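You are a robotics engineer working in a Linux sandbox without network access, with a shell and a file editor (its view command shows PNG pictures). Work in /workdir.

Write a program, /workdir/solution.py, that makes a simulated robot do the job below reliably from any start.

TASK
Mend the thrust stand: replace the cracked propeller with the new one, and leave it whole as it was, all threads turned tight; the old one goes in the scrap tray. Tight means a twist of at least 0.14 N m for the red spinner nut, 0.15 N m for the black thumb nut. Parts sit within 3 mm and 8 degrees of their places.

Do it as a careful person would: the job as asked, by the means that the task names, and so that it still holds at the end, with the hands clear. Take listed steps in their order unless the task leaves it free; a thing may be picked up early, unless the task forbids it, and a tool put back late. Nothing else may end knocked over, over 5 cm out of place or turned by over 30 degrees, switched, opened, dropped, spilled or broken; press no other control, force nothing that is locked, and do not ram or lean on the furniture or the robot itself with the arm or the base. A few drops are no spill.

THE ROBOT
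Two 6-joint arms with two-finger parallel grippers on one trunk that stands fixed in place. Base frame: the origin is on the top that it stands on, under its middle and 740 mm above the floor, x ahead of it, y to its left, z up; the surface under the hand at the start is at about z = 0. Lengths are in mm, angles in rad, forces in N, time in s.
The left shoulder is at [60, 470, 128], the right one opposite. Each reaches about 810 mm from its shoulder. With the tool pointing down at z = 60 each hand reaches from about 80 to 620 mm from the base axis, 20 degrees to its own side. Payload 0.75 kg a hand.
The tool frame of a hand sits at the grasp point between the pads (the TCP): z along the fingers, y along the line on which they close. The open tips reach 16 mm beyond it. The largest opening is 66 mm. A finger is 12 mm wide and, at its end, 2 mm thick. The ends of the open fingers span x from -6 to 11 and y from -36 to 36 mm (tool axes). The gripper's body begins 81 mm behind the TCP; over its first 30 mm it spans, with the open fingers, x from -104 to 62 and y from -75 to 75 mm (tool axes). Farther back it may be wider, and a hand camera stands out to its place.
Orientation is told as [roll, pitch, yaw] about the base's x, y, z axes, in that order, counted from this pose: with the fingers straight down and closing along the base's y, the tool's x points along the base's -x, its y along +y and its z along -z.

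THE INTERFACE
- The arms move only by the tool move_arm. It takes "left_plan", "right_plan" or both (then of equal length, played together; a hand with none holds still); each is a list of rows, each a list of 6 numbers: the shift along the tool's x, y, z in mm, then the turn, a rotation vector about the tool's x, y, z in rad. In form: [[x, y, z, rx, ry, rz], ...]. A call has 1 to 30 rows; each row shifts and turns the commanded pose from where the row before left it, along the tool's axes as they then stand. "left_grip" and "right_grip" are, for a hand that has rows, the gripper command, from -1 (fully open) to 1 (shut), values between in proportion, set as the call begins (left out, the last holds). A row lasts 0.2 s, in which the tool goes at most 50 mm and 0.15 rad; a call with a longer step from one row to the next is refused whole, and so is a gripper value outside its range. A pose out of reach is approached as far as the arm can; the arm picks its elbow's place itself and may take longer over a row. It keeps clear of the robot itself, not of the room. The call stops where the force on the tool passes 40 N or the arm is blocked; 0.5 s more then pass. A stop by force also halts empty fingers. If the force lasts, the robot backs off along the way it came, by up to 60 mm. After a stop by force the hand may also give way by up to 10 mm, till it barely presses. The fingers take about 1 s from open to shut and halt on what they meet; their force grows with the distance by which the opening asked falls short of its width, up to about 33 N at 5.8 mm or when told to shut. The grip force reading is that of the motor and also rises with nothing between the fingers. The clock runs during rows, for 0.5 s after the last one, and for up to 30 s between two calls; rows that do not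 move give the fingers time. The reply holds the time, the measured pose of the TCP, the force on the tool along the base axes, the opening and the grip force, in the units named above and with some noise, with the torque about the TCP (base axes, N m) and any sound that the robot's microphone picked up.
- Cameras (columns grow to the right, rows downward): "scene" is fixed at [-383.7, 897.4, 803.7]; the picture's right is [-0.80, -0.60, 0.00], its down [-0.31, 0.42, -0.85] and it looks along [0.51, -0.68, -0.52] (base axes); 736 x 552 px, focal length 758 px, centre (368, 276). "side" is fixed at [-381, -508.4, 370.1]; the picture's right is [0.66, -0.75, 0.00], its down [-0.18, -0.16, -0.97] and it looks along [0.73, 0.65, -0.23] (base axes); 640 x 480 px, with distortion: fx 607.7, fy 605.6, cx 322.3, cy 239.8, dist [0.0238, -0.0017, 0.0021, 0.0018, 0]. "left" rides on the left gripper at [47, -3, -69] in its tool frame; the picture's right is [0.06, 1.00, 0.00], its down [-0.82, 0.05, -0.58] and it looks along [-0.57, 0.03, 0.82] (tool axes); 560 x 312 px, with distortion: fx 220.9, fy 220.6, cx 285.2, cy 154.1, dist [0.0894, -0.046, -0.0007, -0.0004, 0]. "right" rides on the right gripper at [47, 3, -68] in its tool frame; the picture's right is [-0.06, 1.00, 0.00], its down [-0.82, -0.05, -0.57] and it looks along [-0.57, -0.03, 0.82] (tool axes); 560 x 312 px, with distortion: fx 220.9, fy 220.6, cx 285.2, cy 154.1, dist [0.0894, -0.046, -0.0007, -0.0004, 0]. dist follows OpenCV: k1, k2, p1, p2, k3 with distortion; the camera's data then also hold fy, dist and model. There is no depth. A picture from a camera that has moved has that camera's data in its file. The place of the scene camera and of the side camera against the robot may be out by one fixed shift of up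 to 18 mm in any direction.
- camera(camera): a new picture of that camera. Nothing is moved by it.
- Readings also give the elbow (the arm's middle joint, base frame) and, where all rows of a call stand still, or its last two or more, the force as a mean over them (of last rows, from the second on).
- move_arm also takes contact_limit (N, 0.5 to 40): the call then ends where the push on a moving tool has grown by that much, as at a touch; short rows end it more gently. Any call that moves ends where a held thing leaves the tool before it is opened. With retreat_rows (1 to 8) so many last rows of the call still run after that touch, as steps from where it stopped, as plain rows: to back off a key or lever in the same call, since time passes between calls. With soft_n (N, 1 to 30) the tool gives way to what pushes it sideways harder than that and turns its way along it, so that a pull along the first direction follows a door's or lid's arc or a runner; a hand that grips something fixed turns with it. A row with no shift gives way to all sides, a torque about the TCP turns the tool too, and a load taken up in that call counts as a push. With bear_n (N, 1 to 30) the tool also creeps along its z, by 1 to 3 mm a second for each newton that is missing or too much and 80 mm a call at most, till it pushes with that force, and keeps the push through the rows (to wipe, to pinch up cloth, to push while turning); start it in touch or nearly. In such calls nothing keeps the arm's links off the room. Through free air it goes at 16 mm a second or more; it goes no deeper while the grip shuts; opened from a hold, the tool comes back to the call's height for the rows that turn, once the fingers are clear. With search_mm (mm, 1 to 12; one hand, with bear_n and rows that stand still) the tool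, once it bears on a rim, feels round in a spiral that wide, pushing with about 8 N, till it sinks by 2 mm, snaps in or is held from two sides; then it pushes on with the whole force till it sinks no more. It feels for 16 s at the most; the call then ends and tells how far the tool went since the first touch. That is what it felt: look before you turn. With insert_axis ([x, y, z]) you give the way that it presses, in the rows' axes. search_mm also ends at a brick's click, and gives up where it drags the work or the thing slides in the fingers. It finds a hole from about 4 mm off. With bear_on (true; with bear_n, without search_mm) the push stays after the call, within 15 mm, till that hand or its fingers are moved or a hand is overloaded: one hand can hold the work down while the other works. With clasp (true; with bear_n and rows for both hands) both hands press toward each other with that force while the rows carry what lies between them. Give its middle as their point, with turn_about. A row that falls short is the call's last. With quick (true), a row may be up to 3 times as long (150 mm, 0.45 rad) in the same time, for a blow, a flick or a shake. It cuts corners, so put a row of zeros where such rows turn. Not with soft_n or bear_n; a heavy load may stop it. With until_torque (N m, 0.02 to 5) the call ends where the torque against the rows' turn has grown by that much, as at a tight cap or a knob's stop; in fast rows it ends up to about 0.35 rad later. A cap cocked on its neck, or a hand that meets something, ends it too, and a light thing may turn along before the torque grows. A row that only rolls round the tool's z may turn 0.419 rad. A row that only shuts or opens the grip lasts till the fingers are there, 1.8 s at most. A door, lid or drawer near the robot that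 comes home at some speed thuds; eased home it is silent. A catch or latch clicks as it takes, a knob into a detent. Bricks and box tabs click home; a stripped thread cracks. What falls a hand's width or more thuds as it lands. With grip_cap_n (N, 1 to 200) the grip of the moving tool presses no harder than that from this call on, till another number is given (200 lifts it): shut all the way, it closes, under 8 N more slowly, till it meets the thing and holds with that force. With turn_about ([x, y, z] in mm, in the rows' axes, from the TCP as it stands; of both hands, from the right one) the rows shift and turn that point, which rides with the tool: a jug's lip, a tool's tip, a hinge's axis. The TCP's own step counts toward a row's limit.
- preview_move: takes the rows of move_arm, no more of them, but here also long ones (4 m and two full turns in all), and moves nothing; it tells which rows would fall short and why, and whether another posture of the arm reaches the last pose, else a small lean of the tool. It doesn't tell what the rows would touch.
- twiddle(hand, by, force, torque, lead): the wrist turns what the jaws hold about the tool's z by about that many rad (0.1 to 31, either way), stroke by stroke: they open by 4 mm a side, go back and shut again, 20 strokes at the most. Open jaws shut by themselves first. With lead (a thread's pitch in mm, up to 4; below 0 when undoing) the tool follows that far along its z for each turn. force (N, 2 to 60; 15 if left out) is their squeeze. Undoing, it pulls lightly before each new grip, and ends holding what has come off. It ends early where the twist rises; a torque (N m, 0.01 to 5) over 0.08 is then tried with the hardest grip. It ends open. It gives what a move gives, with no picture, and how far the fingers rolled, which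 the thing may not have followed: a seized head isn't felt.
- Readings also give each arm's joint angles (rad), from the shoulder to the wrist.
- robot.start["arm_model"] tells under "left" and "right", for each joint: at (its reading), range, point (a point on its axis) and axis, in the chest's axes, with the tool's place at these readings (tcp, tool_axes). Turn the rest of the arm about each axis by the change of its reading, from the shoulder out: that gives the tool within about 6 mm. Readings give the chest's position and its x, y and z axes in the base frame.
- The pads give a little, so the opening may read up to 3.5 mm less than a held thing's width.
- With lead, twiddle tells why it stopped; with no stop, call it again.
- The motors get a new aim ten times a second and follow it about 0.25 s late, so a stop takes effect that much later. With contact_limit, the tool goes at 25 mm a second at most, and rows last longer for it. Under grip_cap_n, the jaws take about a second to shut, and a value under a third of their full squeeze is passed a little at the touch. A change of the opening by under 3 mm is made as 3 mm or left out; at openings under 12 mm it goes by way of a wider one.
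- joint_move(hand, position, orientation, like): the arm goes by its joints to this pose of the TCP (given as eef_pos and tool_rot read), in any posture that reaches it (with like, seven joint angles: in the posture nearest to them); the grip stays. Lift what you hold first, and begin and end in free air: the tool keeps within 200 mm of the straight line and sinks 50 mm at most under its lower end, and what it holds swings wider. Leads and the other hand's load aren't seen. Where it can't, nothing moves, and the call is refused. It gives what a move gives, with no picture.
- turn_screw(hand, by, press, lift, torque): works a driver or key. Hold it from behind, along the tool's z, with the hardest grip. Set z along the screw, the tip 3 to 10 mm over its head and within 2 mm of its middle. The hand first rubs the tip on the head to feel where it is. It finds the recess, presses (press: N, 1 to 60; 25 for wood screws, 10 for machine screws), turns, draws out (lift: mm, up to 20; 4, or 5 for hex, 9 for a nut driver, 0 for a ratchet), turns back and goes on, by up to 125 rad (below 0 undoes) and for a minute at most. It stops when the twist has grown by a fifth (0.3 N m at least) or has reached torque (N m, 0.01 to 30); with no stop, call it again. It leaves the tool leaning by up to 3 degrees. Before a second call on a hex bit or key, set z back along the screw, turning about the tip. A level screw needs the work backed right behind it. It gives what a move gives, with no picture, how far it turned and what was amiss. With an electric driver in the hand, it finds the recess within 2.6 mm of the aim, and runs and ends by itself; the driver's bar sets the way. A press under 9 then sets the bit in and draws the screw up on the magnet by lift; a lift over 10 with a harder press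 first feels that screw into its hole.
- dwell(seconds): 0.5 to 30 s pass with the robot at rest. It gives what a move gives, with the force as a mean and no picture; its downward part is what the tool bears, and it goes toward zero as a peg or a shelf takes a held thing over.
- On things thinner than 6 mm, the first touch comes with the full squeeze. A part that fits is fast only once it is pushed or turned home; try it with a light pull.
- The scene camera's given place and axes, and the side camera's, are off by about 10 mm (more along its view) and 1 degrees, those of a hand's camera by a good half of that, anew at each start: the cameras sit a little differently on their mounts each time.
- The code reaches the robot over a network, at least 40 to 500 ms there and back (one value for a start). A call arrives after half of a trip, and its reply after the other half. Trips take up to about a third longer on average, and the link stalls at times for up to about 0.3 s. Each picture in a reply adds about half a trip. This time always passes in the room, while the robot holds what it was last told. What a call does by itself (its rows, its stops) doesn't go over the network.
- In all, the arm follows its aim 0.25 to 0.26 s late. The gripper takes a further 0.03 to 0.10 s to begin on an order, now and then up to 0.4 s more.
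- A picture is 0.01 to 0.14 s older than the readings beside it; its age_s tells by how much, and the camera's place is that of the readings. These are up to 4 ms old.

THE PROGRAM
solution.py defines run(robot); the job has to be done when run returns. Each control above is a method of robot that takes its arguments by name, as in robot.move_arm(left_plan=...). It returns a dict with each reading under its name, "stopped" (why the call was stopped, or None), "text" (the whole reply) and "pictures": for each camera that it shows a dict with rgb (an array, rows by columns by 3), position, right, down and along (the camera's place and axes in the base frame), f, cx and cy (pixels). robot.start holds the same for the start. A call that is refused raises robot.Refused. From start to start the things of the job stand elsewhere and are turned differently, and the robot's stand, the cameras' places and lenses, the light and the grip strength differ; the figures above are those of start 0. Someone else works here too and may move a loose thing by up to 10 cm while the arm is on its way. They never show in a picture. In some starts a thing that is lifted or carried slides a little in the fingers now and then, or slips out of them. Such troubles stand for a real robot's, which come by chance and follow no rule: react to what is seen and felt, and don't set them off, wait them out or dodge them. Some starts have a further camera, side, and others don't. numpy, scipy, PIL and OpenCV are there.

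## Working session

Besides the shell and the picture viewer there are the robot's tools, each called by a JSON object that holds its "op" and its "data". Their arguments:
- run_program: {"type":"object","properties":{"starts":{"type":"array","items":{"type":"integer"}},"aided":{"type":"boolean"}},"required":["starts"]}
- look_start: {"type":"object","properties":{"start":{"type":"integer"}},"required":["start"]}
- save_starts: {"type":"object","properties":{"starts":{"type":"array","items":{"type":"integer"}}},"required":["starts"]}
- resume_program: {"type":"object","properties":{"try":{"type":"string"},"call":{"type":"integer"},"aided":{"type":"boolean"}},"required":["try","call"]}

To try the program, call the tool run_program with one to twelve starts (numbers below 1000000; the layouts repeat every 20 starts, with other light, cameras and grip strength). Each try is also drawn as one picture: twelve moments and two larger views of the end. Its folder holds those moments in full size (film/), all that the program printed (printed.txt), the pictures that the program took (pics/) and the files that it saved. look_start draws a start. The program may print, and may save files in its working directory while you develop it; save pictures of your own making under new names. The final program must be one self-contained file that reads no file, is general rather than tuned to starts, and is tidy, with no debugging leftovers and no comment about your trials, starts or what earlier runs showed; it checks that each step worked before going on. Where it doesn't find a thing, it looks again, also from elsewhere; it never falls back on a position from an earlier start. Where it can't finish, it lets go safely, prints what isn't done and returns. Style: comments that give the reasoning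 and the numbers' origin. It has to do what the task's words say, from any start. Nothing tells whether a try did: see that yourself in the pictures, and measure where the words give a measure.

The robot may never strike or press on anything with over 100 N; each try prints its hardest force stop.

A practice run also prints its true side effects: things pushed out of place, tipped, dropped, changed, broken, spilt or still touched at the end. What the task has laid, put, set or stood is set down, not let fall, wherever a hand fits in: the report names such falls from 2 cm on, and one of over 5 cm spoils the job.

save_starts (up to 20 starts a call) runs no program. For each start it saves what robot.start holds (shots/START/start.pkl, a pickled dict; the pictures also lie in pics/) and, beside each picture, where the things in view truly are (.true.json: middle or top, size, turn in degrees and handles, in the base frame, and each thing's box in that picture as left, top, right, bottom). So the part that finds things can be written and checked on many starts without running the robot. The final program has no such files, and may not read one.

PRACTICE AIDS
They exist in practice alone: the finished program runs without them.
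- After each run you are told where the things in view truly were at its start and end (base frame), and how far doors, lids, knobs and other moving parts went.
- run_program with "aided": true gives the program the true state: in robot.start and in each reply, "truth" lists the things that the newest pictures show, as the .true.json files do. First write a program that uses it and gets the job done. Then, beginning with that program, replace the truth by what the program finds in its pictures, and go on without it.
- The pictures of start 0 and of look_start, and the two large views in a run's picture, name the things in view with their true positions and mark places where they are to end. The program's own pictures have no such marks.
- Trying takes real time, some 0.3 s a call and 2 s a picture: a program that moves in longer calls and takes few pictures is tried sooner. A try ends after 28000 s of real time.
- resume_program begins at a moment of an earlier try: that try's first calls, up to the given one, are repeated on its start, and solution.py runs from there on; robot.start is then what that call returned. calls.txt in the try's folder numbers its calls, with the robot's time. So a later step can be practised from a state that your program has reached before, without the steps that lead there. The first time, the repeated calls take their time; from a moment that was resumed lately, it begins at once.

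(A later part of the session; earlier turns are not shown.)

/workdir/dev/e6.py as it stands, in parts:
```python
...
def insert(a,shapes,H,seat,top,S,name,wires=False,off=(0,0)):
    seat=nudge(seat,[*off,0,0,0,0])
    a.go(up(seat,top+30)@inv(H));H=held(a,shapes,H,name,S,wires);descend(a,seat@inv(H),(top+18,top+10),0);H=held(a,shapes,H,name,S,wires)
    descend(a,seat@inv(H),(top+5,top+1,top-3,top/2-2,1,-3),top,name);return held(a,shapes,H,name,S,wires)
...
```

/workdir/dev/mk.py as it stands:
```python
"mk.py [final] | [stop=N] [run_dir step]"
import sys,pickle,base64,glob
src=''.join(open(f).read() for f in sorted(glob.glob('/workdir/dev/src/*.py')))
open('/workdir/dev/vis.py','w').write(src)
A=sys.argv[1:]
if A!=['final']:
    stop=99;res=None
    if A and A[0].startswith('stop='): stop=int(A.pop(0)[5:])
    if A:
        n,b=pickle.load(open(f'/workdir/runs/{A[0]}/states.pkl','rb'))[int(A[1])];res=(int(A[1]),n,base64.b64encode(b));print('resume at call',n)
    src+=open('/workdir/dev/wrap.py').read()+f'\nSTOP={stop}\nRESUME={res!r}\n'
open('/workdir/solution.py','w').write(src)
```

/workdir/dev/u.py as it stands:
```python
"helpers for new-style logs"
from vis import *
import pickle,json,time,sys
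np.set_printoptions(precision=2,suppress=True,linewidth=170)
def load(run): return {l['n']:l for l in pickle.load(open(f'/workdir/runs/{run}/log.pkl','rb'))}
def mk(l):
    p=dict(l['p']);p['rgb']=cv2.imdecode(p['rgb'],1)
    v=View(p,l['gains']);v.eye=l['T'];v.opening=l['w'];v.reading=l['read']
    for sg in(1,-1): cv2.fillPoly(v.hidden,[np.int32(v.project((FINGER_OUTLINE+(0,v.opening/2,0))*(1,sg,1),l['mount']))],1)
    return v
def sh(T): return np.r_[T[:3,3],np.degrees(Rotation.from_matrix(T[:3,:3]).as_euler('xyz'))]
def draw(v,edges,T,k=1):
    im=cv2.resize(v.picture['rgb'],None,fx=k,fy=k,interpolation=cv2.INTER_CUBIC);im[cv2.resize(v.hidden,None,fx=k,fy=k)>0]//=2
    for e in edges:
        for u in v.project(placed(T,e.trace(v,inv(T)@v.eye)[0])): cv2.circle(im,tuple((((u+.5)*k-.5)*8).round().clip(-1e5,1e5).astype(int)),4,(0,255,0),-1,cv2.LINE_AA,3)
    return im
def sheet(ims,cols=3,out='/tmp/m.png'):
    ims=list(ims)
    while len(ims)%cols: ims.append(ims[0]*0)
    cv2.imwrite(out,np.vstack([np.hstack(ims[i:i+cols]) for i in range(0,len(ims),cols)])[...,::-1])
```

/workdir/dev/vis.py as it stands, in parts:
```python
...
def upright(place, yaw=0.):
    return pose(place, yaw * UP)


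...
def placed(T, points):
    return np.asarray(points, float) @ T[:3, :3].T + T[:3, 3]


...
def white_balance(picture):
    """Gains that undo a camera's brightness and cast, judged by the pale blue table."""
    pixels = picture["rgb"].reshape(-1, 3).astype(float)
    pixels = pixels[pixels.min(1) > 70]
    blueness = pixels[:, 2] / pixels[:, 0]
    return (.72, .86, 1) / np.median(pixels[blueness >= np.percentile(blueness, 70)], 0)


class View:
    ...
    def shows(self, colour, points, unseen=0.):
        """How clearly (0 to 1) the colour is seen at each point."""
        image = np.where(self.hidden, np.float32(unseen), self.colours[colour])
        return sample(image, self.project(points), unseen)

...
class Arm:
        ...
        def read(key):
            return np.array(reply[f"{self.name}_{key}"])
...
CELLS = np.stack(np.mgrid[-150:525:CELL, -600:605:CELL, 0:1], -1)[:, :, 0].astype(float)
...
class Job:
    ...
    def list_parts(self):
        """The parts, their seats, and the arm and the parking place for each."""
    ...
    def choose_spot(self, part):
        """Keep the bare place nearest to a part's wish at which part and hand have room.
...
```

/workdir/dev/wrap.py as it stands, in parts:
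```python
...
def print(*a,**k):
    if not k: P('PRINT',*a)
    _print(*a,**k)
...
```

{"op": "run_program", "data": {"starts": [120,121,122,123,124,125,126,127,128,129,130,131]}}

```text
start 120: the program ran to its end; ended at 54 s after 46 calls; force stops 0; side effects: none; picture: runs/026_start120/film.png
truly, at the start (base frame, mm): new propeller middle [265.0, -225.0, 23.0], turned -86.0 degrees; propeller washer middle [265.0, 50.0, 65.0], turned -90.0 degrees; yellow wire guard middle [265.0, 50.0, 77.0], turned -90.0 degrees; red spinner nut middle [265.0, 50.0, 82.0], turned -90.0 degrees; black thumb nut middle [265.0, 162.0, 83.0], turned -90.0 degrees; black thumb nut middle [265.0, -62.0, 83.0], turned -90.0 degrees; cracked propeller middle [265.0, 50.0, 55.0], turned -90.0 degrees; scrap top [273.0, 321.0, 4.0], turned -82.0 degrees; thrust stand leaflet middle [496.0, 178.0, 133.0], turned -95.0 degrees; scrap tray middle [273.0, 321.0, 14.0], turned -82.0 degrees
truly, at the end (base frame, mm): new propeller middle [265.0, -225.0, 23.0], turned -86.0 degrees; propeller washer middle [265.0, 50.0, 65.0], turned -90.0 degrees; yellow wire guard middle [265.0, 50.0, 77.0], turned -90.0 degrees; red spinner nut middle [265.0, 50.0, 82.0], turned -90.0 degrees; black thumb nut middle [265.0, 162.0, 83.0], turned -90.0 degrees; black thumb nut middle [265.0, -62.0, 83.0], turned -90.0 degrees; cracked propeller middle [265.0, 50.0, 55.0], turned -90.0 degrees; scrap top [273.0, 321.0, 4.0], turned -82.0 degrees; scrap tray middle [273.0, 321.0, 14.0], turned -82.0 degrees; bench power supply middle [350.0, -470.0, 45.0], turned -90.0 degrees; thrust stand leaflet middle [496.0, 178.0, 133.0], turned -95.0 degrees
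Stopped: there is no room to put the left thumb nut down
Not done: the whole job

start 121: the program ran to its end; ended at 1269 s after 773 calls; force stops 0; side effects: none; picture: runs/026_start121/film.png
truly, at the start (base frame, mm): new propeller middle [315.0, -375.0, 23.0], turned -86.0 degrees; propeller washer middle [315.0, -100.0, 65.0], turned -90.0 degrees; yellow wire guard middle [315.0, -100.0, 77.0], turned -90.0 degrees; red spinner nut middle [315.0, -100.0, 82.0], turned -90.0 degrees; black thumb nut middle [315.0, 12.0, 83.0], turned -90.0 degrees; black thumb nut middle [315.0, -212.0, 83.0], turned -90.0 degrees; cracked propeller middle [315.0, -100.0, 55.0], turned -90.0 degrees; scrap top [229.0, 219.0, 4.0], turned -83.0 degrees; thrust stand leaflet middle [558.0, -150.0, 133.0], turned -94.0 degrees; scrap tray middle [229.0, 219.0, 14.0], turned -83.0 degrees; bench power supply middle [400.0, -620.0, 45.0], turned -90.0 degrees
truly, at the end (base frame, mm): new propeller middle [315.0, -100.0, 55.0], turned -90.0 degrees; propeller washer middle [315.0, -100.0, 65.0], turned -156.0 degrees; yellow wire guard middle [315.0, -99.0, 77.0], turned -90.0 degrees; red spinner nut middle [315.0, -100.0, 82.0], turned -115.0 degrees; black thumb nut middle [315.0, 12.0, 83.0], turned -62.0 degrees; black thumb nut middle [315.0, -212.0, 83.0], turned -149.0 degrees; cracked propeller middle [226.0, 215.0, 9.0], turned -82.0 degrees; scrap top [229.0, 219.0, 4.0], turned -83.0 degrees; scrap tray middle [229.0, 219.0, 14.0], turned -83.0 degrees; bench power supply middle [400.0, -620.0, 45.0], turned -90.0 degrees; thrust stand leaflet middle [558.0, -150.0, 133.0], turned -94.0 degrees
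washer: it slipped out of the fingers
The propeller is replaced and all three nuts are tight.

start 122: the program ran to its end; ended at 1180 s after 748 calls; force stops 0; side effects: none; picture: runs/026_start122/film.png
truly, at the start (base frame, mm): new propeller middle [265.0, -325.0, 23.0], turned -86.0 degrees; propeller washer middle [265.0, -50.0, 65.0], turned -90.0 degrees; yellow wire guard middle [265.0, -50.0, 77.0], turned -90.0 degrees; red spinner nut middle [265.0, -50.0, 82.0], turned -90.0 degrees; black thumb nut middle [265.0, 62.0, 83.0], turned -90.0 degrees; black thumb nut middle [265.0, -162.0, 83.0], turned -90.0 degrees; cracked propeller middle [265.0, -50.0, 55.0], turned -90.0 degrees; scrap top [173.0, 258.0, 4.0], turned -70.0 degrees; thrust stand leaflet middle [576.0, -44.0, 133.0], turned -103.0 degrees; scrap tray middle [173.0, 258.0, 14.0], turned -70.0 degrees
truly, at the end (base frame, mm): new propeller middle [265.0, -50.0, 55.0], turned -90.0 degrees; propeller washer middle [265.0, -50.0, 65.0], turned -90.0 degrees; yellow wire guard middle [265.0, -51.0, 77.0], turned -90.0 degrees; red spinner nut middle [265.0, -50.0, 82.0], turned -112.0 degrees; black thumb nut middle [265.0, 62.0, 83.0], turned -34.0 degrees; black thumb nut middle [265.0, -162.0, 83.0], turned -157.0 degrees; cracked propeller middle [178.0, 258.0, 9.0], turned -69.0 degrees; scrap top [173.0, 258.0, 4.0], turned -70.0 degrees; scrap tray middle [173.0, 258.0, 14.0], turned -70.0 degrees; bench power supply middle [350.0, -570.0, 45.0], turned -90.0 degrees
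The propeller is replaced and all three nuts are tight.

start 123: the program ran to its end; ended at 1413 s after 737 calls; force stops 0; side effects: none; picture: runs/026_start123/film.png
truly, at the start (base frame, mm): new propeller middle [265.0, -225.0, 23.0], turned -86.0 degrees; propeller washer middle [265.0, 50.0, 65.0], turned -90.0 degrees; yellow wire guard middle [265.0, 50.0, 77.0], turned -90.0 degrees; red spinner nut middle [265.0, 50.0, 82.0], turned -90.0 degrees; black thumb nut middle [265.0, 162.0, 83.0], turned -90.0 degrees; black thumb nut middle [265.0, -62.0, 83.0], turned -90.0 degrees; cracked propeller middle [265.0, 50.0, 55.0], turned -90.0 degrees; scrap top [171.0, 278.0, 4.0], turned 39.0 degrees; thrust stand leaflet middle [587.0, 156.0, 133.0], turned -96.0 degrees; scrap tray middle [171.0, 278.0, 14.0], turned 39.0 degrees
truly, at the end (base frame, mm): new propeller middle [265.0, 49.0, 55.0], turned -90.0 degrees; propeller washer middle [265.0, 50.0, 65.0], turned -90.0 degrees; yellow wire guard middle [265.0, 50.0, 77.0], turned -90.0 degrees; red spinner nut middle [265.0, 50.0, 82.0], turned -2.0 degrees; black thumb nut middle [265.0, 162.0, 83.0], turned -33.0 degrees; black thumb nut middle [265.0, -62.0, 83.0], turned -150.0 degrees; cracked propeller middle [167.0, 273.0, 9.0], turned -143.0 degrees; scrap top [171.0, 278.0, 4.0], turned 39.0 degrees; scrap tray middle [171.0, 278.0, 14.0], turned 39.0 degrees; bench power supply middle [350.0, -470.0, 45.0], turned -90.0 degrees; thrust stand leaflet middle [587.0, 156.0, 133.0], turned -96.0 degrees
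The propeller is replaced and all three nuts are tight.

start 124: the program ran to its end; ended at 1102 s after 747 calls; force stops 0; side effects: none; picture: runs/026_start124/film.png
truly, at the start (base frame, mm): new propeller middle [315.0, -275.0, 23.0], turned -86.0 degrees; propeller washer middle [315.0, 0.0, 65.0], turned -90.0 degrees; yellow wire guard middle [315.0, 0.0, 77.0], turned -90.0 degrees; red spinner nut middle [315.0, 0.0, 82.0], turned -90.0 degrees; black thumb nut middle [315.0, 112.0, 83.0], turned -90.0 degrees; black thumb nut middle [315.0, -112.0, 83.0], turned -90.0 degrees; cracked propeller middle [315.0, 0.0, 55.0], turned -90.0 degrees; scrap top [297.0, 233.0, 4.0], turned -164.0 degrees; scrap tray middle [297.0, 233.0, 14.0], turned -164.0 degrees; thrust stand leaflet middle [578.0, 90.0, 133.0], turned -100.0 degrees; bench power supply middle [400.0, -520.0, 45.0], turned -90.0 degrees
truly, at the end (base frame, mm): new propeller middle [315.0, 0.0, 55.0], turned -90.0 degrees; propeller washer middle [315.0, 0.0, 65.0], turned -90.0 degrees; yellow wire guard middle [315.0, 0.0, 77.0], turned -90.0 degrees; red spinner nut middle [315.0, 0.0, 82.0], turned -116.0 degrees; black thumb nut middle [315.0, 112.0, 83.0], turned -30.0 degrees; black thumb nut middle [315.0, -112.0, 83.0], turned -140.0 degrees; cracked propeller middle [299.0, 235.0, 9.0], turned 17.0 degrees; scrap top [297.0, 233.0, 4.0], turned -164.0 degrees; scrap tray middle [297.0, 233.0, 14.0], turned -164.0 degrees; bench power supply middle [400.0, -520.0, 45.0], turned -90.0 degrees; thrust stand leaflet middle [578.0, 90.0, 133.0], turned -100.0 degrees
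The propeller is replaced and all three nuts are tight.

start 125: the program ran to its end; ended at 1273 s after 766 calls; force stops 0; side effects: none; picture: runs/026_start125/film.png
truly, at the start (base frame, mm): new propeller middle [265.0, -325.0, 23.0], turned -86.0 degrees; propeller washer middle [265.0, -50.0, 65.0], turned -90.0 degrees; yellow wire guard middle [265.0, -50.0, 77.0], turned -90.0 degrees; red spinner nut middle [265.0, -50.0, 82.0], turned -90.0 degrees; black thumb nut middle [265.0, 62.0, 83.0], turned -90.0 degrees; black thumb nut middle [265.0, -162.0, 83.0], turned -90.0 degrees; cracked propeller middle [265.0, -50.0, 55.0], turned -90.0 degrees; scrap top [318.0, 227.0, 4.0], turned -67.0 degrees; scrap tray middle [318.0, 227.0, 14.0], turned -67.0 degrees; thrust stand leaflet middle [586.0, -52.0, 133.0], turned -88.0 degrees
truly, at the end (base frame, mm): new propeller middle [265.0, -50.0, 55.0], turned -90.0 degrees; propeller washer middle [265.0, -50.0, 65.0], turned -90.0 degrees; yellow wire guard middle [264.0, -51.0, 77.0], turned -90.0 degrees; red spinner nut middle [265.0, -50.0, 82.0], turned -135.0 degrees; black thumb nut middle [265.0, 62.0, 83.0], turned -36.0 degrees; black thumb nut middle [265.0, -162.0, 83.0], turned -140.0 degrees; cracked propeller middle [318.0, 220.0, 9.0], turned -67.0 degrees; scrap top [318.0, 227.0, 4.0], turned -67.0 degrees; scrap tray middle [318.0, 227.0, 14.0], turned -67.0 degrees; bench power supply middle [350.0, -570.0, 45.0], turned -90.0 degrees
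The propeller is replaced and all three nuts are tight.

start 126: the program ran to its end; ended at 1262 s after 730 calls; force stops 0; side effects: none; picture: runs/026_start126/film.png
truly, at the start (base frame, mm): new propeller middle [265.0, -375.0, 23.0], turned -86.0 degrees; propeller washer middle [265.0, -100.0, 65.0], turned -90.0 degrees; yellow wire guard middle [265.0, -100.0, 77.0], turned -90.0 degrees; red spinner nut middle [265.0, -100.0, 82.0], turned -90.0 degrees; black thumb nut middle [265.0, 12.0, 83.0], turned -90.0 degrees; black thumb nut middle [265.0, -212.0, 83.0], turned -90.0 degrees; cracked propeller middle [265.0, -100.0, 55.0], turned -90.0 degrees; scrap top [346.0, 206.0, 4.0], turned -123.0 degrees; scrap tray middle [346.0, 206.0, 14.0], turned -123.0 degrees; thrust stand leaflet middle [601.0, -33.0, 133.0], turned -95.0 degrees; bench power supply middle [350.0, -620.0, 45.0], turned -90.0 degrees
truly, at the end (base frame, mm): new propeller middle [265.0, -100.0, 55.0], turned -90.0 degrees; propeller washer middle [265.0, -101.0, 65.0], turned -89.0 degrees; yellow wire guard middle [264.0, -101.0, 77.0], turned -90.0 degrees; red spinner nut middle [265.0, -100.0, 82.0], turned -115.0 degrees; black thumb nut middle [265.0, 12.0, 83.0], turned -42.0 degrees; black thumb nut middle [265.0, -212.0, 83.0], turned -144.0 degrees; cracked propeller middle [343.0, 199.0, 9.0], turned -124.0 degrees; scrap top [346.0, 206.0, 4.0], turned -123.0 degrees; scrap tray middle [346.0, 206.0, 14.0], turned -123.0 degrees; bench power supply middle [350.0, -620.0, 45.0], turned -90.0 degrees
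The propeller is replaced and all three nuts are tight.

start 127: the program ran to its end; ended at 1237 s after 743 calls; force stops 0; side effects: none; picture: runs/026_start127/film.png
truly, at the start (base frame, mm): new propeller middle [265.0, -375.0, 23.0], turned -86.0 degrees; propeller washer middle [265.0, -100.0, 65.0], turned -90.0 degrees; yellow wire guard middle [265.0, -100.0, 77.0], turned -90.0 degrees; red spinner nut middle [265.0, -100.0, 82.0], turned -90.0 degrees; black thumb nut middle [265.0, 12.0, 83.0], turned -90.0 degrees; black thumb nut middle [265.0, -212.0, 83.0], turned -90.0 degrees; cracked propeller middle [265.0, -100.0, 55.0], turned -90.0 degrees; scrap top [350.0, 184.0, 4.0], turned -90.0 degrees; thrust stand leaflet middle [598.0, -234.0, 133.0], turned -91.0 degrees; bench power supply middle [350.0, -620.0, 45.0], turned -90.0 degrees; scrap tray middle [350.0, 184.0, 14.0], turned -90.0 degrees
truly, at the end (base frame, mm): new propeller middle [265.0, -100.0, 55.0], turned -90.0 degrees; propeller washer middle [265.0, -100.0, 65.0], turned -89.0 degrees; yellow wire guard middle [266.0, -99.0, 77.0], turned -90.0 degrees; red spinner nut middle [265.0, -100.0, 82.0], turned -115.0 degrees; black thumb nut middle [265.0, 12.0, 83.0], turned -31.0 degrees; black thumb nut middle [265.0, -212.0, 83.0], turned -148.0 degrees; cracked propeller middle [351.0, 177.0, 9.0], turned -90.0 degrees; scrap top [350.0, 184.0, 4.0], turned -90.0 degrees; scrap tray middle [350.0, 184.0, 14.0], turned -90.0 degrees; bench power supply middle [350.0, -620.0, 45.0], turned -90.0 degrees; thrust stand leaflet middle [598.0, -234.0, 133.0], turned -91.0 degrees
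The propeller is replaced and all three nuts are tight.

start 128: the program ran to its end; ended at 1303 s after 753 calls; force stops 0; side effects: none; picture: runs/026_start128/film.png
truly, at the start (base frame, mm): new propeller middle [265.0, -325.0, 23.0], turned -86.0 degrees; propeller washer middle [265.0, -50.0, 65.0], turned -90.0 degrees; yellow wire guard middle [265.0, -50.0, 77.0], turned -90.0 degrees; red spinner nut middle [265.0, -50.0, 82.0], turned -90.0 degrees; black thumb nut middle [265.0, 62.0, 83.0], turned -90.0 degrees; black thumb nut middle [265.0, -162.0, 83.0], turned -90.0 degrees; cracked propeller middle [265.0, -50.0, 55.0], turned -90.0 degrees; scrap top [238.0, 256.0, 4.0], turned -54.0 degrees; thrust stand leaflet middle [526.0, 70.0, 133.0], turned -95.0 degrees; scrap tray middle [238.0, 256.0, 14.0], turned -54.0 degrees
truly, at the end (base frame, mm): new propeller middle [265.0, -50.0, 55.0], turned -90.0 degrees; propeller washer middle [265.0, -50.0, 65.0], turned -89.0 degrees; yellow wire guard middle [264.0, -50.0, 74.0], turned -45.0 degrees; red spinner nut middle [265.0, -50.0, 82.0], turned -111.0 degrees; black thumb nut middle [265.0, 62.0, 83.0], turned -2.0 degrees; black thumb nut middle [265.0, -162.0, 83.0], turned -114.0 degrees; cracked propeller middle [242.0, 254.0, 9.0], turned -53.0 degrees; scrap top [238.0, 256.0, 4.0], turned -54.0 degrees; scrap tray middle [238.0, 256.0, 14.0], turned -54.0 degrees; bench power supply middle [350.0, -570.0, 45.0], turned -90.0 degrees; thrust stand leaflet middle [526.0, 70.0, 133.0], turned -95.0 degrees
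The propeller is replaced and all three nuts are tight.

start 129: the program ran to its end; ended at 1155 s after 734 calls; force stops 0; side effects: none; picture: runs/026_start129/film.png
truly, at the start (base frame, mm): new propeller middle [265.0, -325.0, 23.0], turned -86.0 degrees; propeller washer middle [265.0, -50.0, 65.0], turned -90.0 degrees; yellow wire guard middle [265.0, -50.0, 77.0], turned -90.0 degrees; red spinner nut middle [265.0, -50.0, 82.0], turned -90.0 degrees; black thumb nut middle [265.0, 62.0, 83.0], turned -90.0 degrees; black thumb nut middle [265.0, -162.0, 83.0], turned -90.0 degrees; cracked propeller middle [265.0, -50.0, 55.0], turned -90.0 degrees; scrap top [322.0, 232.0, 4.0], turned -94.0 degrees; thrust stand leaflet middle [531.0, -115.0, 133.0], turned -99.0 degrees; scrap tray middle [322.0, 232.0, 14.0], turned -94.0 degrees; bench power supply middle [350.0, -570.0, 45.0], turned -90.0 degrees
truly, at the end (base frame, mm): new propeller middle [265.0, -50.0, 55.0], turned -90.0 degrees; propeller washer middle [265.0, -50.0, 65.0], turned -90.0 degrees; yellow wire guard middle [265.0, -50.0, 77.0], turned -90.0 degrees; red spinner nut middle [265.0, -50.0, 82.0], turned -113.0 degrees; black thumb nut middle [265.0, 62.0, 83.0], turned -35.0 degrees; black thumb nut middle [265.0, -162.0, 83.0], turned -144.0 degrees; cracked propeller middle [321.0, 221.0, 9.0], turned -94.0 degrees; scrap top [322.0, 232.0, 4.0], turned -94.0 degrees; scrap tray middle [322.0, 232.0, 14.0], turned -94.0 degrees; bench power supply middle [350.0, -570.0, 45.0], turned -90.0 degrees; thrust stand leaflet middle [531.0, -115.0, 133.0], turned -99.0 degrees
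The propeller is replaced and all three nuts are tight.

start 130: the program ran to its end; ended at 1253 s after 729 calls; force stops 0; side effects: none; picture: runs/026_start130/film.png
truly, at the start (base frame, mm): new propeller middle [265.0, -325.0, 23.0], turned -86.0 degrees; propeller washer middle [265.0, -50.0, 65.0], turned -90.0 degrees; yellow wire guard middle [265.0, -50.0, 77.0], turned -90.0 degrees; red spinner nut middle [265.0, -50.0, 82.0], turned -90.0 degrees; black thumb nut middle [265.0, 62.0, 83.0], turned -90.0 degrees; black thumb nut middle [265.0, -162.0, 83.0], turned -90.0 degrees; cracked propeller middle [265.0, -50.0, 55.0], turned -90.0 degrees; scrap top [175.0, 241.0, 4.0], turned -93.0 degrees; thrust stand leaflet middle [532.0, -143.0, 133.0], turned -102.0 degrees; scrap tray middle [175.0, 241.0, 14.0], turned -93.0 degrees
truly, at the end (base frame, mm): new propeller middle [265.0, -50.0, 55.0], turned -90.0 degrees; propeller washer middle [265.0, -50.0, 65.0], turned -90.0 degrees; yellow wire guard middle [264.0, -50.0, 77.0], turned -90.0 degrees; red spinner nut middle [265.0, -50.0, 82.0], turned -116.0 degrees; black thumb nut middle [265.0, 62.0, 83.0], turned -34.0 degrees; black thumb nut middle [265.0, -162.0, 83.0], turned -143.0 degrees; cracked propeller middle [177.0, 243.0, 9.0], turned -93.0 degrees; scrap top [175.0, 244.0, 4.0], turned -93.0 degrees; scrap tray middle [175.0, 244.0, 14.0], turned -93.0 degrees; bench power supply middle [350.0, -570.0, 45.0], turned -90.0 degrees; thrust stand leaflet middle [532.0, -143.0, 133.0], turned -102.0 degrees
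The propeller is replaced and all three nuts are tight.

start 131: the program ran to its end; ended at 1242 s after 734 calls; force stops 0; side effects: none; picture: runs/026_start131/film.png
truly, at the start (base frame, mm): new propeller middle [265.0, -325.0, 23.0], turned -86.0 degrees; propeller washer middle [265.0, -50.0, 65.0], turned -90.0 degrees; yellow wire guard middle [265.0, -50.0, 77.0], turned -90.0 degrees; red spinner nut middle [265.0, -50.0, 82.0], turned -90.0 degrees; black thumb nut middle [265.0, 62.0, 83.0], turned -90.0 degrees; black thumb nut middle [265.0, -162.0, 83.0], turned -90.0 degrees; cracked propeller middle [265.0, -50.0, 55.0], turned -90.0 degrees; scrap top [168.0, 239.0, 4.0], turned -65.0 degrees; thrust stand leaflet middle [540.0, -35.0, 133.0], turned -102.0 degrees; scrap tray middle [168.0, 239.0, 14.0], turned -65.0 degrees
truly, at the end (base frame, mm): new propeller middle [265.0, -49.0, 55.0], turned -90.0 degrees; propeller washer middle [264.0, -50.0, 65.0], turned -89.0 degrees; yellow wire guard middle [265.0, -50.0, 77.0], turned -90.0 degrees; red spinner nut middle [265.0, -50.0, 82.0], turned -116.0 degrees; black thumb nut middle [265.0, 62.0, 83.0], turned -31.0 degrees; black thumb nut middle [265.0, -162.0, 83.0], turned -160.0 degrees; cracked propeller middle [169.0, 235.0, 9.0], turned -65.0 degrees; scrap top [168.0, 239.0, 4.0], turned -65.0 degrees; scrap tray middle [168.0, 239.0, 14.0], turned -65.0 degrees; bench power supply middle [350.0, -570.0, 45.0], turned -90.0 degrees
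The propeller is replaced and all three nuts are tight.
```

View /workdir/runs/026_start128/film.png

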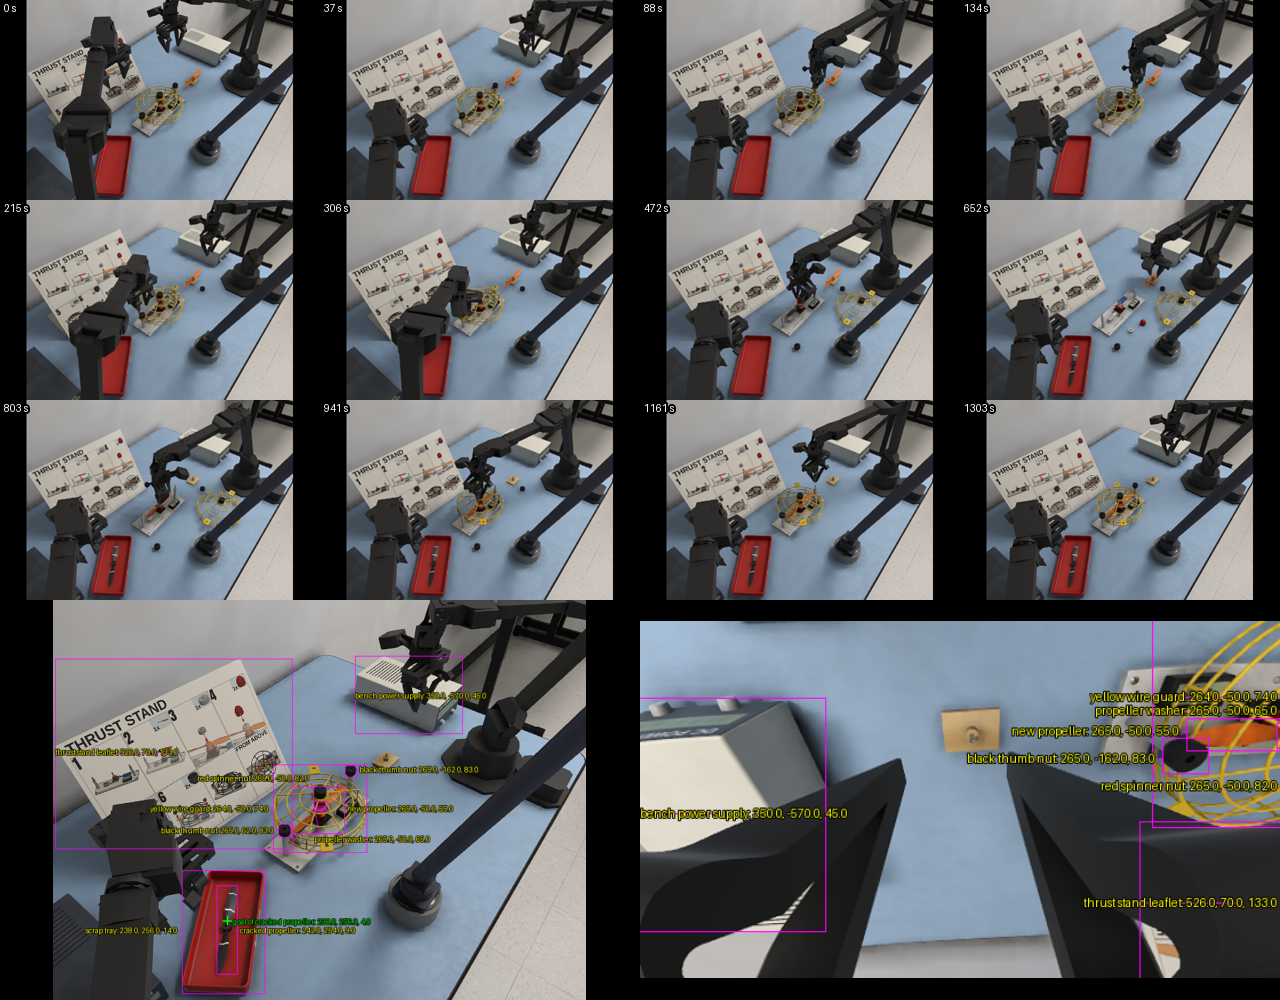

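```bash
cd /workdir/dev; cp -r src src_v4; python mk.py; ls ../runs/026_start128/pics | grep png | tr '\n' ' '
```

```text
000_left.png 000_right.png 000_scene.png 000_side.png 003_left.png 006_left.png 008_left.png 009_left.png 011_left.png 014_left.png 016_left.png 021_right.png 024_right.png 026_right.png 027_right.png 029_right.png 032_right.png 034_right.png 038_left.png 041_left.png 045_right.png 047_right.png 050_right.png 055_left.png 059_right.png 061_right.png 133_right.png 135_right.png 145_right.png 150_left.png 152_left.png 216_left.png 219_left.png 228_left.png 233_right.png 235_right.png 247_right.png 249_right.png 258_right.png 263_right.png 265_right.png 327_right.png 329_right.png 338_right.png 342_right.png 344_right.png 356_right.png 358_right.png 367_right.png 372_left.png 374_left.png 388_left.png 391_left.png 393_left.png 402_left.png 406_right.png 409_right.png 411_right.png 419_right.png 422_right.png 424_right.png 433_right.png 436_right.png 441_right.png 445_right.png 448_right.png 450_right.png 458_right.png 461_right.png 463_right.png 471_right.png 474_right.png 481_right.png 484_right.png 486_right.png 496_right.png 499_right.png 501_right.png 576_right.png 579_right.png 581_right.png 589_right.png 592_right.png 594_right.png 601_right.png 605_right.png 607_right.png 614_right.png 617_right.png 619_right.png 626_right.png 629_right.png 635_left.png 639_left.png 641_left.png 648_left.png 651_left.png 653_left.png 720_right.png 723_right.png 725_right.png 733_right.png 737_right.png 739_right.png 
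```

```bash
cd /workdir/dev; export OMP_NUM_THREADS=1 OPENBLAS_NUM_THREADS=1; cat > /tmp/a.py <<'E'
import sys;sys.path.insert(0,'/workdir/dev')
from u import *
ims=[]
for n in(258,576,579,581,589,594,607,626,629):
    im=cv2.imread(f'/workdir/runs/026_start128/pics/{n}_right.png')[...,::-1].copy();cv2.putText(im,str(n),(5,300),0,.7,(0,255,0),2);ims.append(im)
sheet(ims)
E
python /tmp/a.py; cat ../runs/026_start128/pics/576_right.json
```

```text
{"position": [3.7, -212.2, 251.0], "right": [0.0251, 0.9991, -0.0341], "down": [0.7832, 0.0015, 0.6217], "along": [0.6212, -0.0423, -0.7825], "f": 220.9, "cx": 285.2, "cy": 154.1, "fy": 220.6, "dist": [0.0894, -0.046, -0.0007, -0.0004, 0], "model": "radial", "age_s": 0.123}
```

View /tmp/m.png

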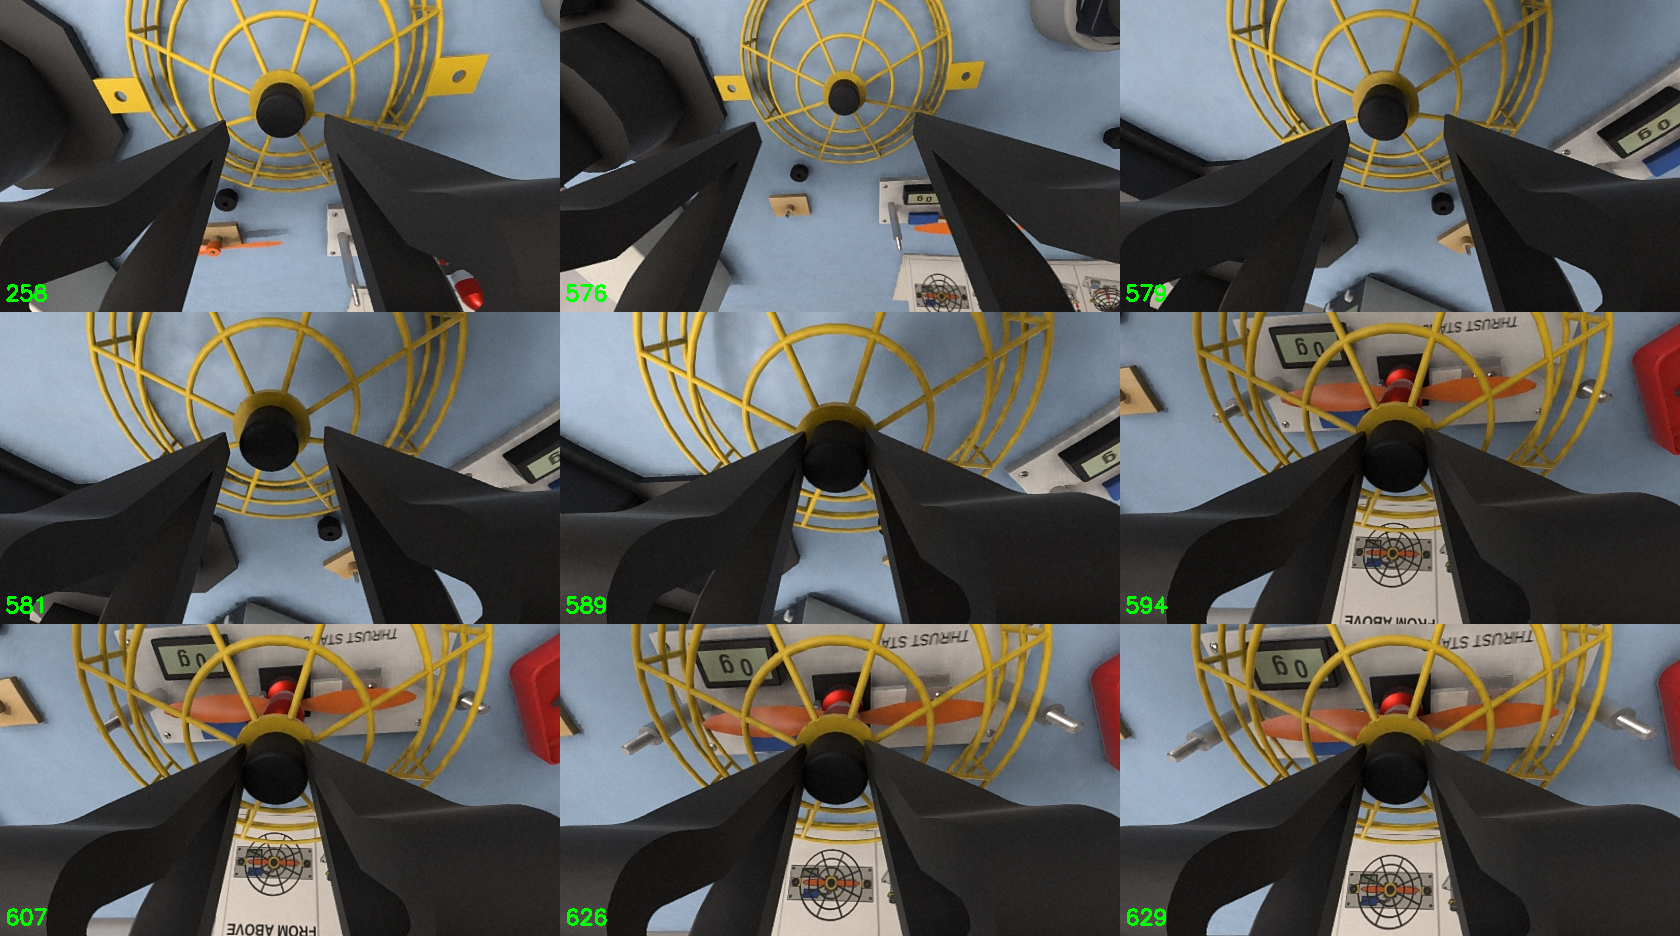

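```bash
cd /workdir/dev; python mk.py stop=0
```

```text
(no output)
```

{"op": "run_program", "data": {"starts": [120], "aided": true}}

```text
start 120: the program ran to its end; ended at 53 s after 46 calls; force stops 0; side effects: none; picture: runs/027_start120/film.png
truly, at the start (base frame, mm): new propeller middle [265.0, -225.0, 23.0], turned -86.0 degrees; propeller washer middle [265.0, 50.0, 65.0], turned -90.0 degrees; yellow wire guard middle [265.0, 50.0, 77.0], turned -90.0 degrees; red spinner nut middle [265.0, 50.0, 82.0], turned -90.0 degrees; black thumb nut middle [265.0, 162.0, 83.0], turned -90.0 degrees; black thumb nut middle [265.0, -62.0, 83.0], turned -90.0 degrees; cracked propeller middle [265.0, 50.0, 55.0], turned -90.0 degrees; scrap top [273.0, 321.0, 4.0], turned -82.0 degrees; thrust stand leaflet middle [496.0, 178.0, 133.0], turned -95.0 degrees; scrap tray middle [273.0, 321.0, 14.0], turned -82.0 degrees
truly, at the end (base frame, mm): new propeller middle [265.0, -225.0, 23.0], turned -86.0 degrees; propeller washer middle [265.0, 50.0, 65.0], turned -90.0 degrees; yellow wire guard middle [265.0, 50.0, 77.0], turned -90.0 degrees; red spinner nut middle [265.0, 50.0, 82.0], turned -90.0 degrees; black thumb nut middle [265.0, 162.0, 83.0], turned -90.0 degrees; black thumb nut middle [265.0, -62.0, 83.0], turned -90.0 degrees; cracked propeller middle [265.0, 50.0, 55.0], turned -90.0 degrees; scrap top [273.0, 321.0, 4.0], turned -82.0 degrees; scrap tray middle [273.0, 321.0, 14.0], turned -82.0 degrees; bench power supply middle [350.0, -470.0, 45.0], turned -90.0 degrees; thrust stand leaflet middle [496.0, 178.0, 133.0], turned -95.0 degrees
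Stopped: there is no room to put the left thumb nut down
Not done: the whole job
end 46 53.1 real 57
```

```bash
cd /workdir/dev; export OMP_NUM_THREADS=1 OPENBLAS_NUM_THREADS=1; grep -E "spot|found|stand " ../runs/027_start120/dbg.txt | cut -c1-150; cat > bare.py <<'E'
"offline parking map"
from u import *
import re,glob,types
def job(run):
    L=load(run);t=open(f'/workdir/runs/{run}/dbg.txt').read()
    def get(p):
        s=np.array(re.search(p+r' \[(.*?)\]',t)[1].split(),float);return upright(s[:3],np.radians(s[5]))
    j=Job.__new__(Job);j.left,j.right=[types.SimpleNamespace(name=n,side=s,shoulder=np.array([60,470*s,128.])) for n,s in(('left',1),('right',-1))]
    j.stand=get(r'\] stand');j.list_parts();j.new.pose=get('found new propeller');j.tray.pose=get('found scrap tray')
    ns=sorted(L);first=int(re.search(r'\[(\d+) \d+\] sight',t)[1])
    ns=[n for n in ns if n<first and L[n]['w']>60];ns=[n for n in ns if n+1 not in ns]
    j.views=[mk(L[n]) for n in ns];j.L=L
    j.bare=np.any([v.shows('table',CELLS)>.5 for v in j.views],0)
    return j
def plan(j):
    im=np.uint8(np.dstack([j.bare*200]*3));im=cv2.resize(im,None,fx=3,fy=3,interpolation=0);o=[]
    for p in [j.guard,j.spinner,j.washer]+j.nuts:
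        m=j.choose_spot(p);o.append(f'{p.spot[:2,3].astype(int)} {m:.0f}')
        for y,r in p.kind.footprint:
            c=(placed(p.spot,(0,y,0))[:2]-CELLS[0,0,:2])/5*3+1;cv2.circle(im,(int(c[1]),int(c[0])),int(r*.6),(255,0,0),1)
    return im[::-1,::-1],o
if __name__=='__main__':
    j=job(sys.argv[1]);im,o=plan(j);print(o)
    sheet([cv2.resize(im,(560,312))]+[v.picture['rgb'] for v in j.views[:8]])
E
python bare.py 027_start120
```

```text
[39 43] stand [262.9  53.4   0.    0.    0.    0.5] guess [280.  65.]
[41 46] found new propeller [ 264.9 -222.    18.6    0.     0.     4.7] TRUE [265.0, -225.0] foot 18.0 yaw -86.0 tilt 0
[45 51] found scrap tray [268.6 314.6   1.1   0.    0.    7.7] TRUE [273.0, 321.0] foot 0.0 yaw -82.0 tilt 0
[45 51] spot guard [ 70. 215.]
[45 51] spot spinner nut [130.  70.]
[45 51] spot washer [175. 315.]
[45 51] spot right thumb nut [ 195. -230.]
[45 51] spot left thumb nut [190. 270.]
['[ 70 215] 17', '[130  75] 5', '[175 315] 0', '[ 195 -230] 5', '[190 270] -12']
```

View /tmp/m.png

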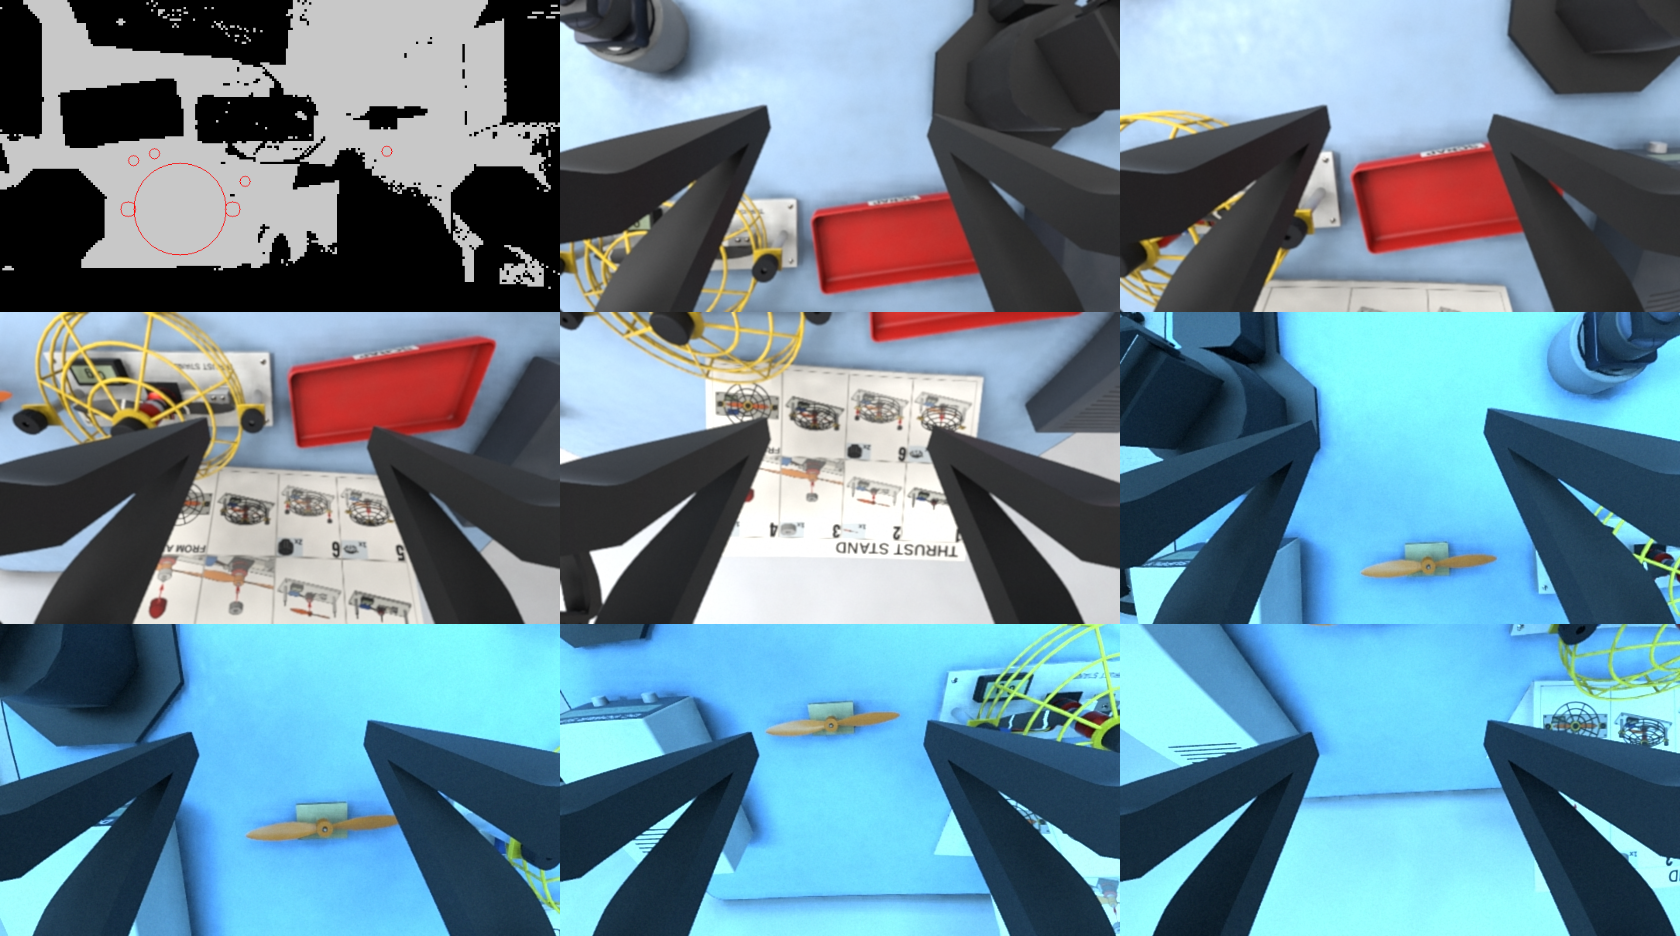

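{"op": "save_starts", "data": {"starts": [200,201,202,203,204,205,206,207,208,209,210,211,212,213,214,215,216,217,218,219]}}

```text
shots/200: start.pkl, pics/000_scene.true.json, pics/000_right.true.json, pics/000_left.true.json, pics/000_side.true.json
shots/201: start.pkl, pics/000_scene.true.json, pics/000_right.true.json, pics/000_left.true.json, pics/000_side.true.json
shots/202: start.pkl, pics/000_scene.true.json, pics/000_right.true.json, pics/000_left.true.json, pics/000_side.true.json
shots/203: start.pkl, pics/000_scene.true.json, pics/000_right.true.json, pics/000_left.true.json, pics/000_side.true.json
shots/204: start.pkl, pics/000_scene.true.json, pics/000_right.true.json, pics/000_left.true.json, pics/000_side.true.json
shots/205: start.pkl, pics/000_scene.true.json, pics/000_right.true.json, pics/000_left.true.json, pics/000_side.true.json
shots/206: start.pkl, pics/000_scene.true.json, pics/000_right.true.json, pics/000_left.true.json, pics/000_side.true.json
shots/207: start.pkl, pics/000_scene.true.json, pics/000_right.true.json, pics/000_left.true.json, pics/000_side.true.json
shots/208: start.pkl, pics/000_scene.true.json, pics/000_right.true.json, pics/000_left.true.json, pics/000_side.true.json
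shots/209: start.pkl, pics/000_scene.true.json, pics/000_right.true.json, pics/000_left.true.json, pics/000_side.true.json
shots/210: start.pkl, pics/000_scene.true.json, pics/000_right.true.json, pics/000_left.true.json, pics/000_side.true.json
shots/211: start.pkl, pics/000_scene.true.json, pics/000_right.true.json, pics/000_left.true.json, pics/000_side.true.json
shots/212: start.pkl, pics/000_scene.true.json, pics/000_right.true.json, pics/000_left.true.json, pics/000_side.true.json
shots/213: start.pkl, pics/000_scene.true.json, pics/000_right.true.json, pics/000_left.true.json, pics/000_side.true.json
shots/214: start.pkl, pics/000_scene.true.json, pics/000_right.true.json, pics/000_left.true.json, pics/000_side.true.json
shots/215: start.pkl, pics/000_scene.true.json, pics/000_right.true.json, pics/000_left.true.json, pics/000_side.true.json
shots/216: start.pkl, pics/000_scene.true.json, pics/000_right.true.json, pics/000_left.true.json, pics/000_side.true.json
shots/217: start.pkl, pics/000_scene.true.json, pics/000_right.true.json, pics/000_left.true.json, pics/000_side.true.json
shots/218: start.pkl, pics/000_scene.true.json, pics/000_right.true.json, pics/000_left.true.json, pics/000_side.true.json
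shots/219: start.pkl, pics/000_scene.true.json, pics/000_right.true.json, pics/000_left.true.json, pics/000_side.true.json
```

```bash
cd /workdir/dev; ls ../shots | tr '\n' ' '; df -h /workdir | tail -1
```

```text
0 1 10 11 12 13 14 15 16 17 18 19 2 200 201 202 203 204 205 206 207 208 209 210 211 212 213 214 215 216 217 218 219 3 4 5 6 7 8 9 /dev/vda        252G  4.8G   77G   6% /
```

```bash
cd /workdir/dev; export OMP_NUM_THREADS=1 OPENBLAS_NUM_THREADS=1; cat > cams.py <<'E'
from u import *
import glob,re
D={}
for d in glob.glob('/workdir/shots/*')+glob.glob('/workdir/runs/02[2346]_*')+glob.glob('/workdir/runs/0[3-9]?_*'): D.setdefault(int(re.search(r'(\d+)$',d)[1]),d)
R=[]
for s,d in sorted(D.items()):
    for h in('left','right'):
        im=cv2.imread(f'{d}/pics/000_{h}.png')[...,::-1];g=white_balance(dict(rgb=im));t=(.72,.86,1)/g
        noise=np.median(abs(cv2.Laplacian(im[...,0].astype('f4'),-1)))
        R.append((s,h,t,(im==255).mean((0,1)),noise,im))
if __name__=='__main__':
  print(len(R));ims=[]
  for name,key in(('blue',lambda r:-r[2][2]/r[2][0]),('warm',lambda r:r[2][2]/r[2][0]),('clip',lambda r:-r[3].sum()),('dark',lambda r:r[2].sum()),('green',lambda r:-r[2][1]**2/r[2][0]/r[2][2]),('mag',lambda r:r[2][1]**2/r[2][0]/r[2][2]),('noise',lambda r:-r[4])):
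    S=sorted(R,key=key)[:5];print(name,[(r[0],r[1][0],r[2].astype(int).tolist(),round(r[3][2].item(),2),float(r[4])) for r in S])
    for r in S:
        im=cv2.resize(r[5],(280,156),interpolation=cv2.INTER_AREA);cv2.putText(im,f'{name} {r[0]}{r[1][0]}',(5,150),0,.5,(0,255,0),1);ims.append(im)
  sheet(ims,5)
E
python cams.py
```

```text
172
blue [(120, 'r', [94, 188, 254], 0.27, 4.0), (129, 'l', [88, 124, 149], 0.0, 3.0), (12, 'l', [122, 162, 204], 0.05, 3.0), (206, 'l', [93, 121, 155], 0.0, 5.0), (206, 'r', [88, 116, 144], 0.0, 2.0)]
warm [(218, 'r', [161, 174, 185], 0.0, 6.0), (210, 'r', [127, 142, 148], 0.0, 6.0), (0, 'r', [140, 156, 166], 0.0, 5.0), (213, 'l', [136, 149, 162], 0.0, 5.0), (0, 'l', [131, 147, 157], 0.0, 3.0)]
clip [(205, 'r', [97, 107, 121], 0.38, 2.0), (63, 'l', [174, 203, 236], 0.17, 3.0), (117, 'r', [172, 200, 228], 0.08, 4.0), (120, 'r', [94, 188, 254], 0.27, 4.0), (205, 'l', [152, 187, 224], 0.12, 5.0)]
dark [(5, 'l', [92, 109, 114], 0.0, 3.0), (65, 'l', [88, 108, 127], 0.0, 3.0), (205, 'r', [97, 107, 121], 0.38, 2.0), (206, 'r', [88, 116, 144], 0.0, 2.0), (202, 'l', [104, 119, 131], 0.0, 5.0)]
green [(120, 'r', [94, 188, 254], 0.27, 4.0), (129, 'l', [88, 124, 149], 0.0, 3.0), (5, 'l', [92, 109, 114], 0.0, 3.0), (53, 'r', [160, 198, 224], 0.0, 2.0), (5, 'r', [125, 151, 168], 0.0, 5.0)]
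mag [(200, 'l', [140, 155, 177], 0.0, 3.0), (205, 'r', [97, 107, 121], 0.38, 2.0), (63, 'r', [149, 171, 201], 0.0, 2.0), (215, 'l', [121, 141, 168], 0.0, 2.0), (66, 'r', [138, 156, 180], 0.0, 5.0)]
noise [(121, 'l', [157, 179, 200], 0.0, 7.0), (1, 'l', [155, 179, 207], 0.0, 6.0), (1, 'r', [140, 158, 178], 0.0, 6.0), (6, 'l', [104, 125, 146], 0.0, 6.0), (8, 'l', [104, 131, 153], 0.0, 6.0)]
```

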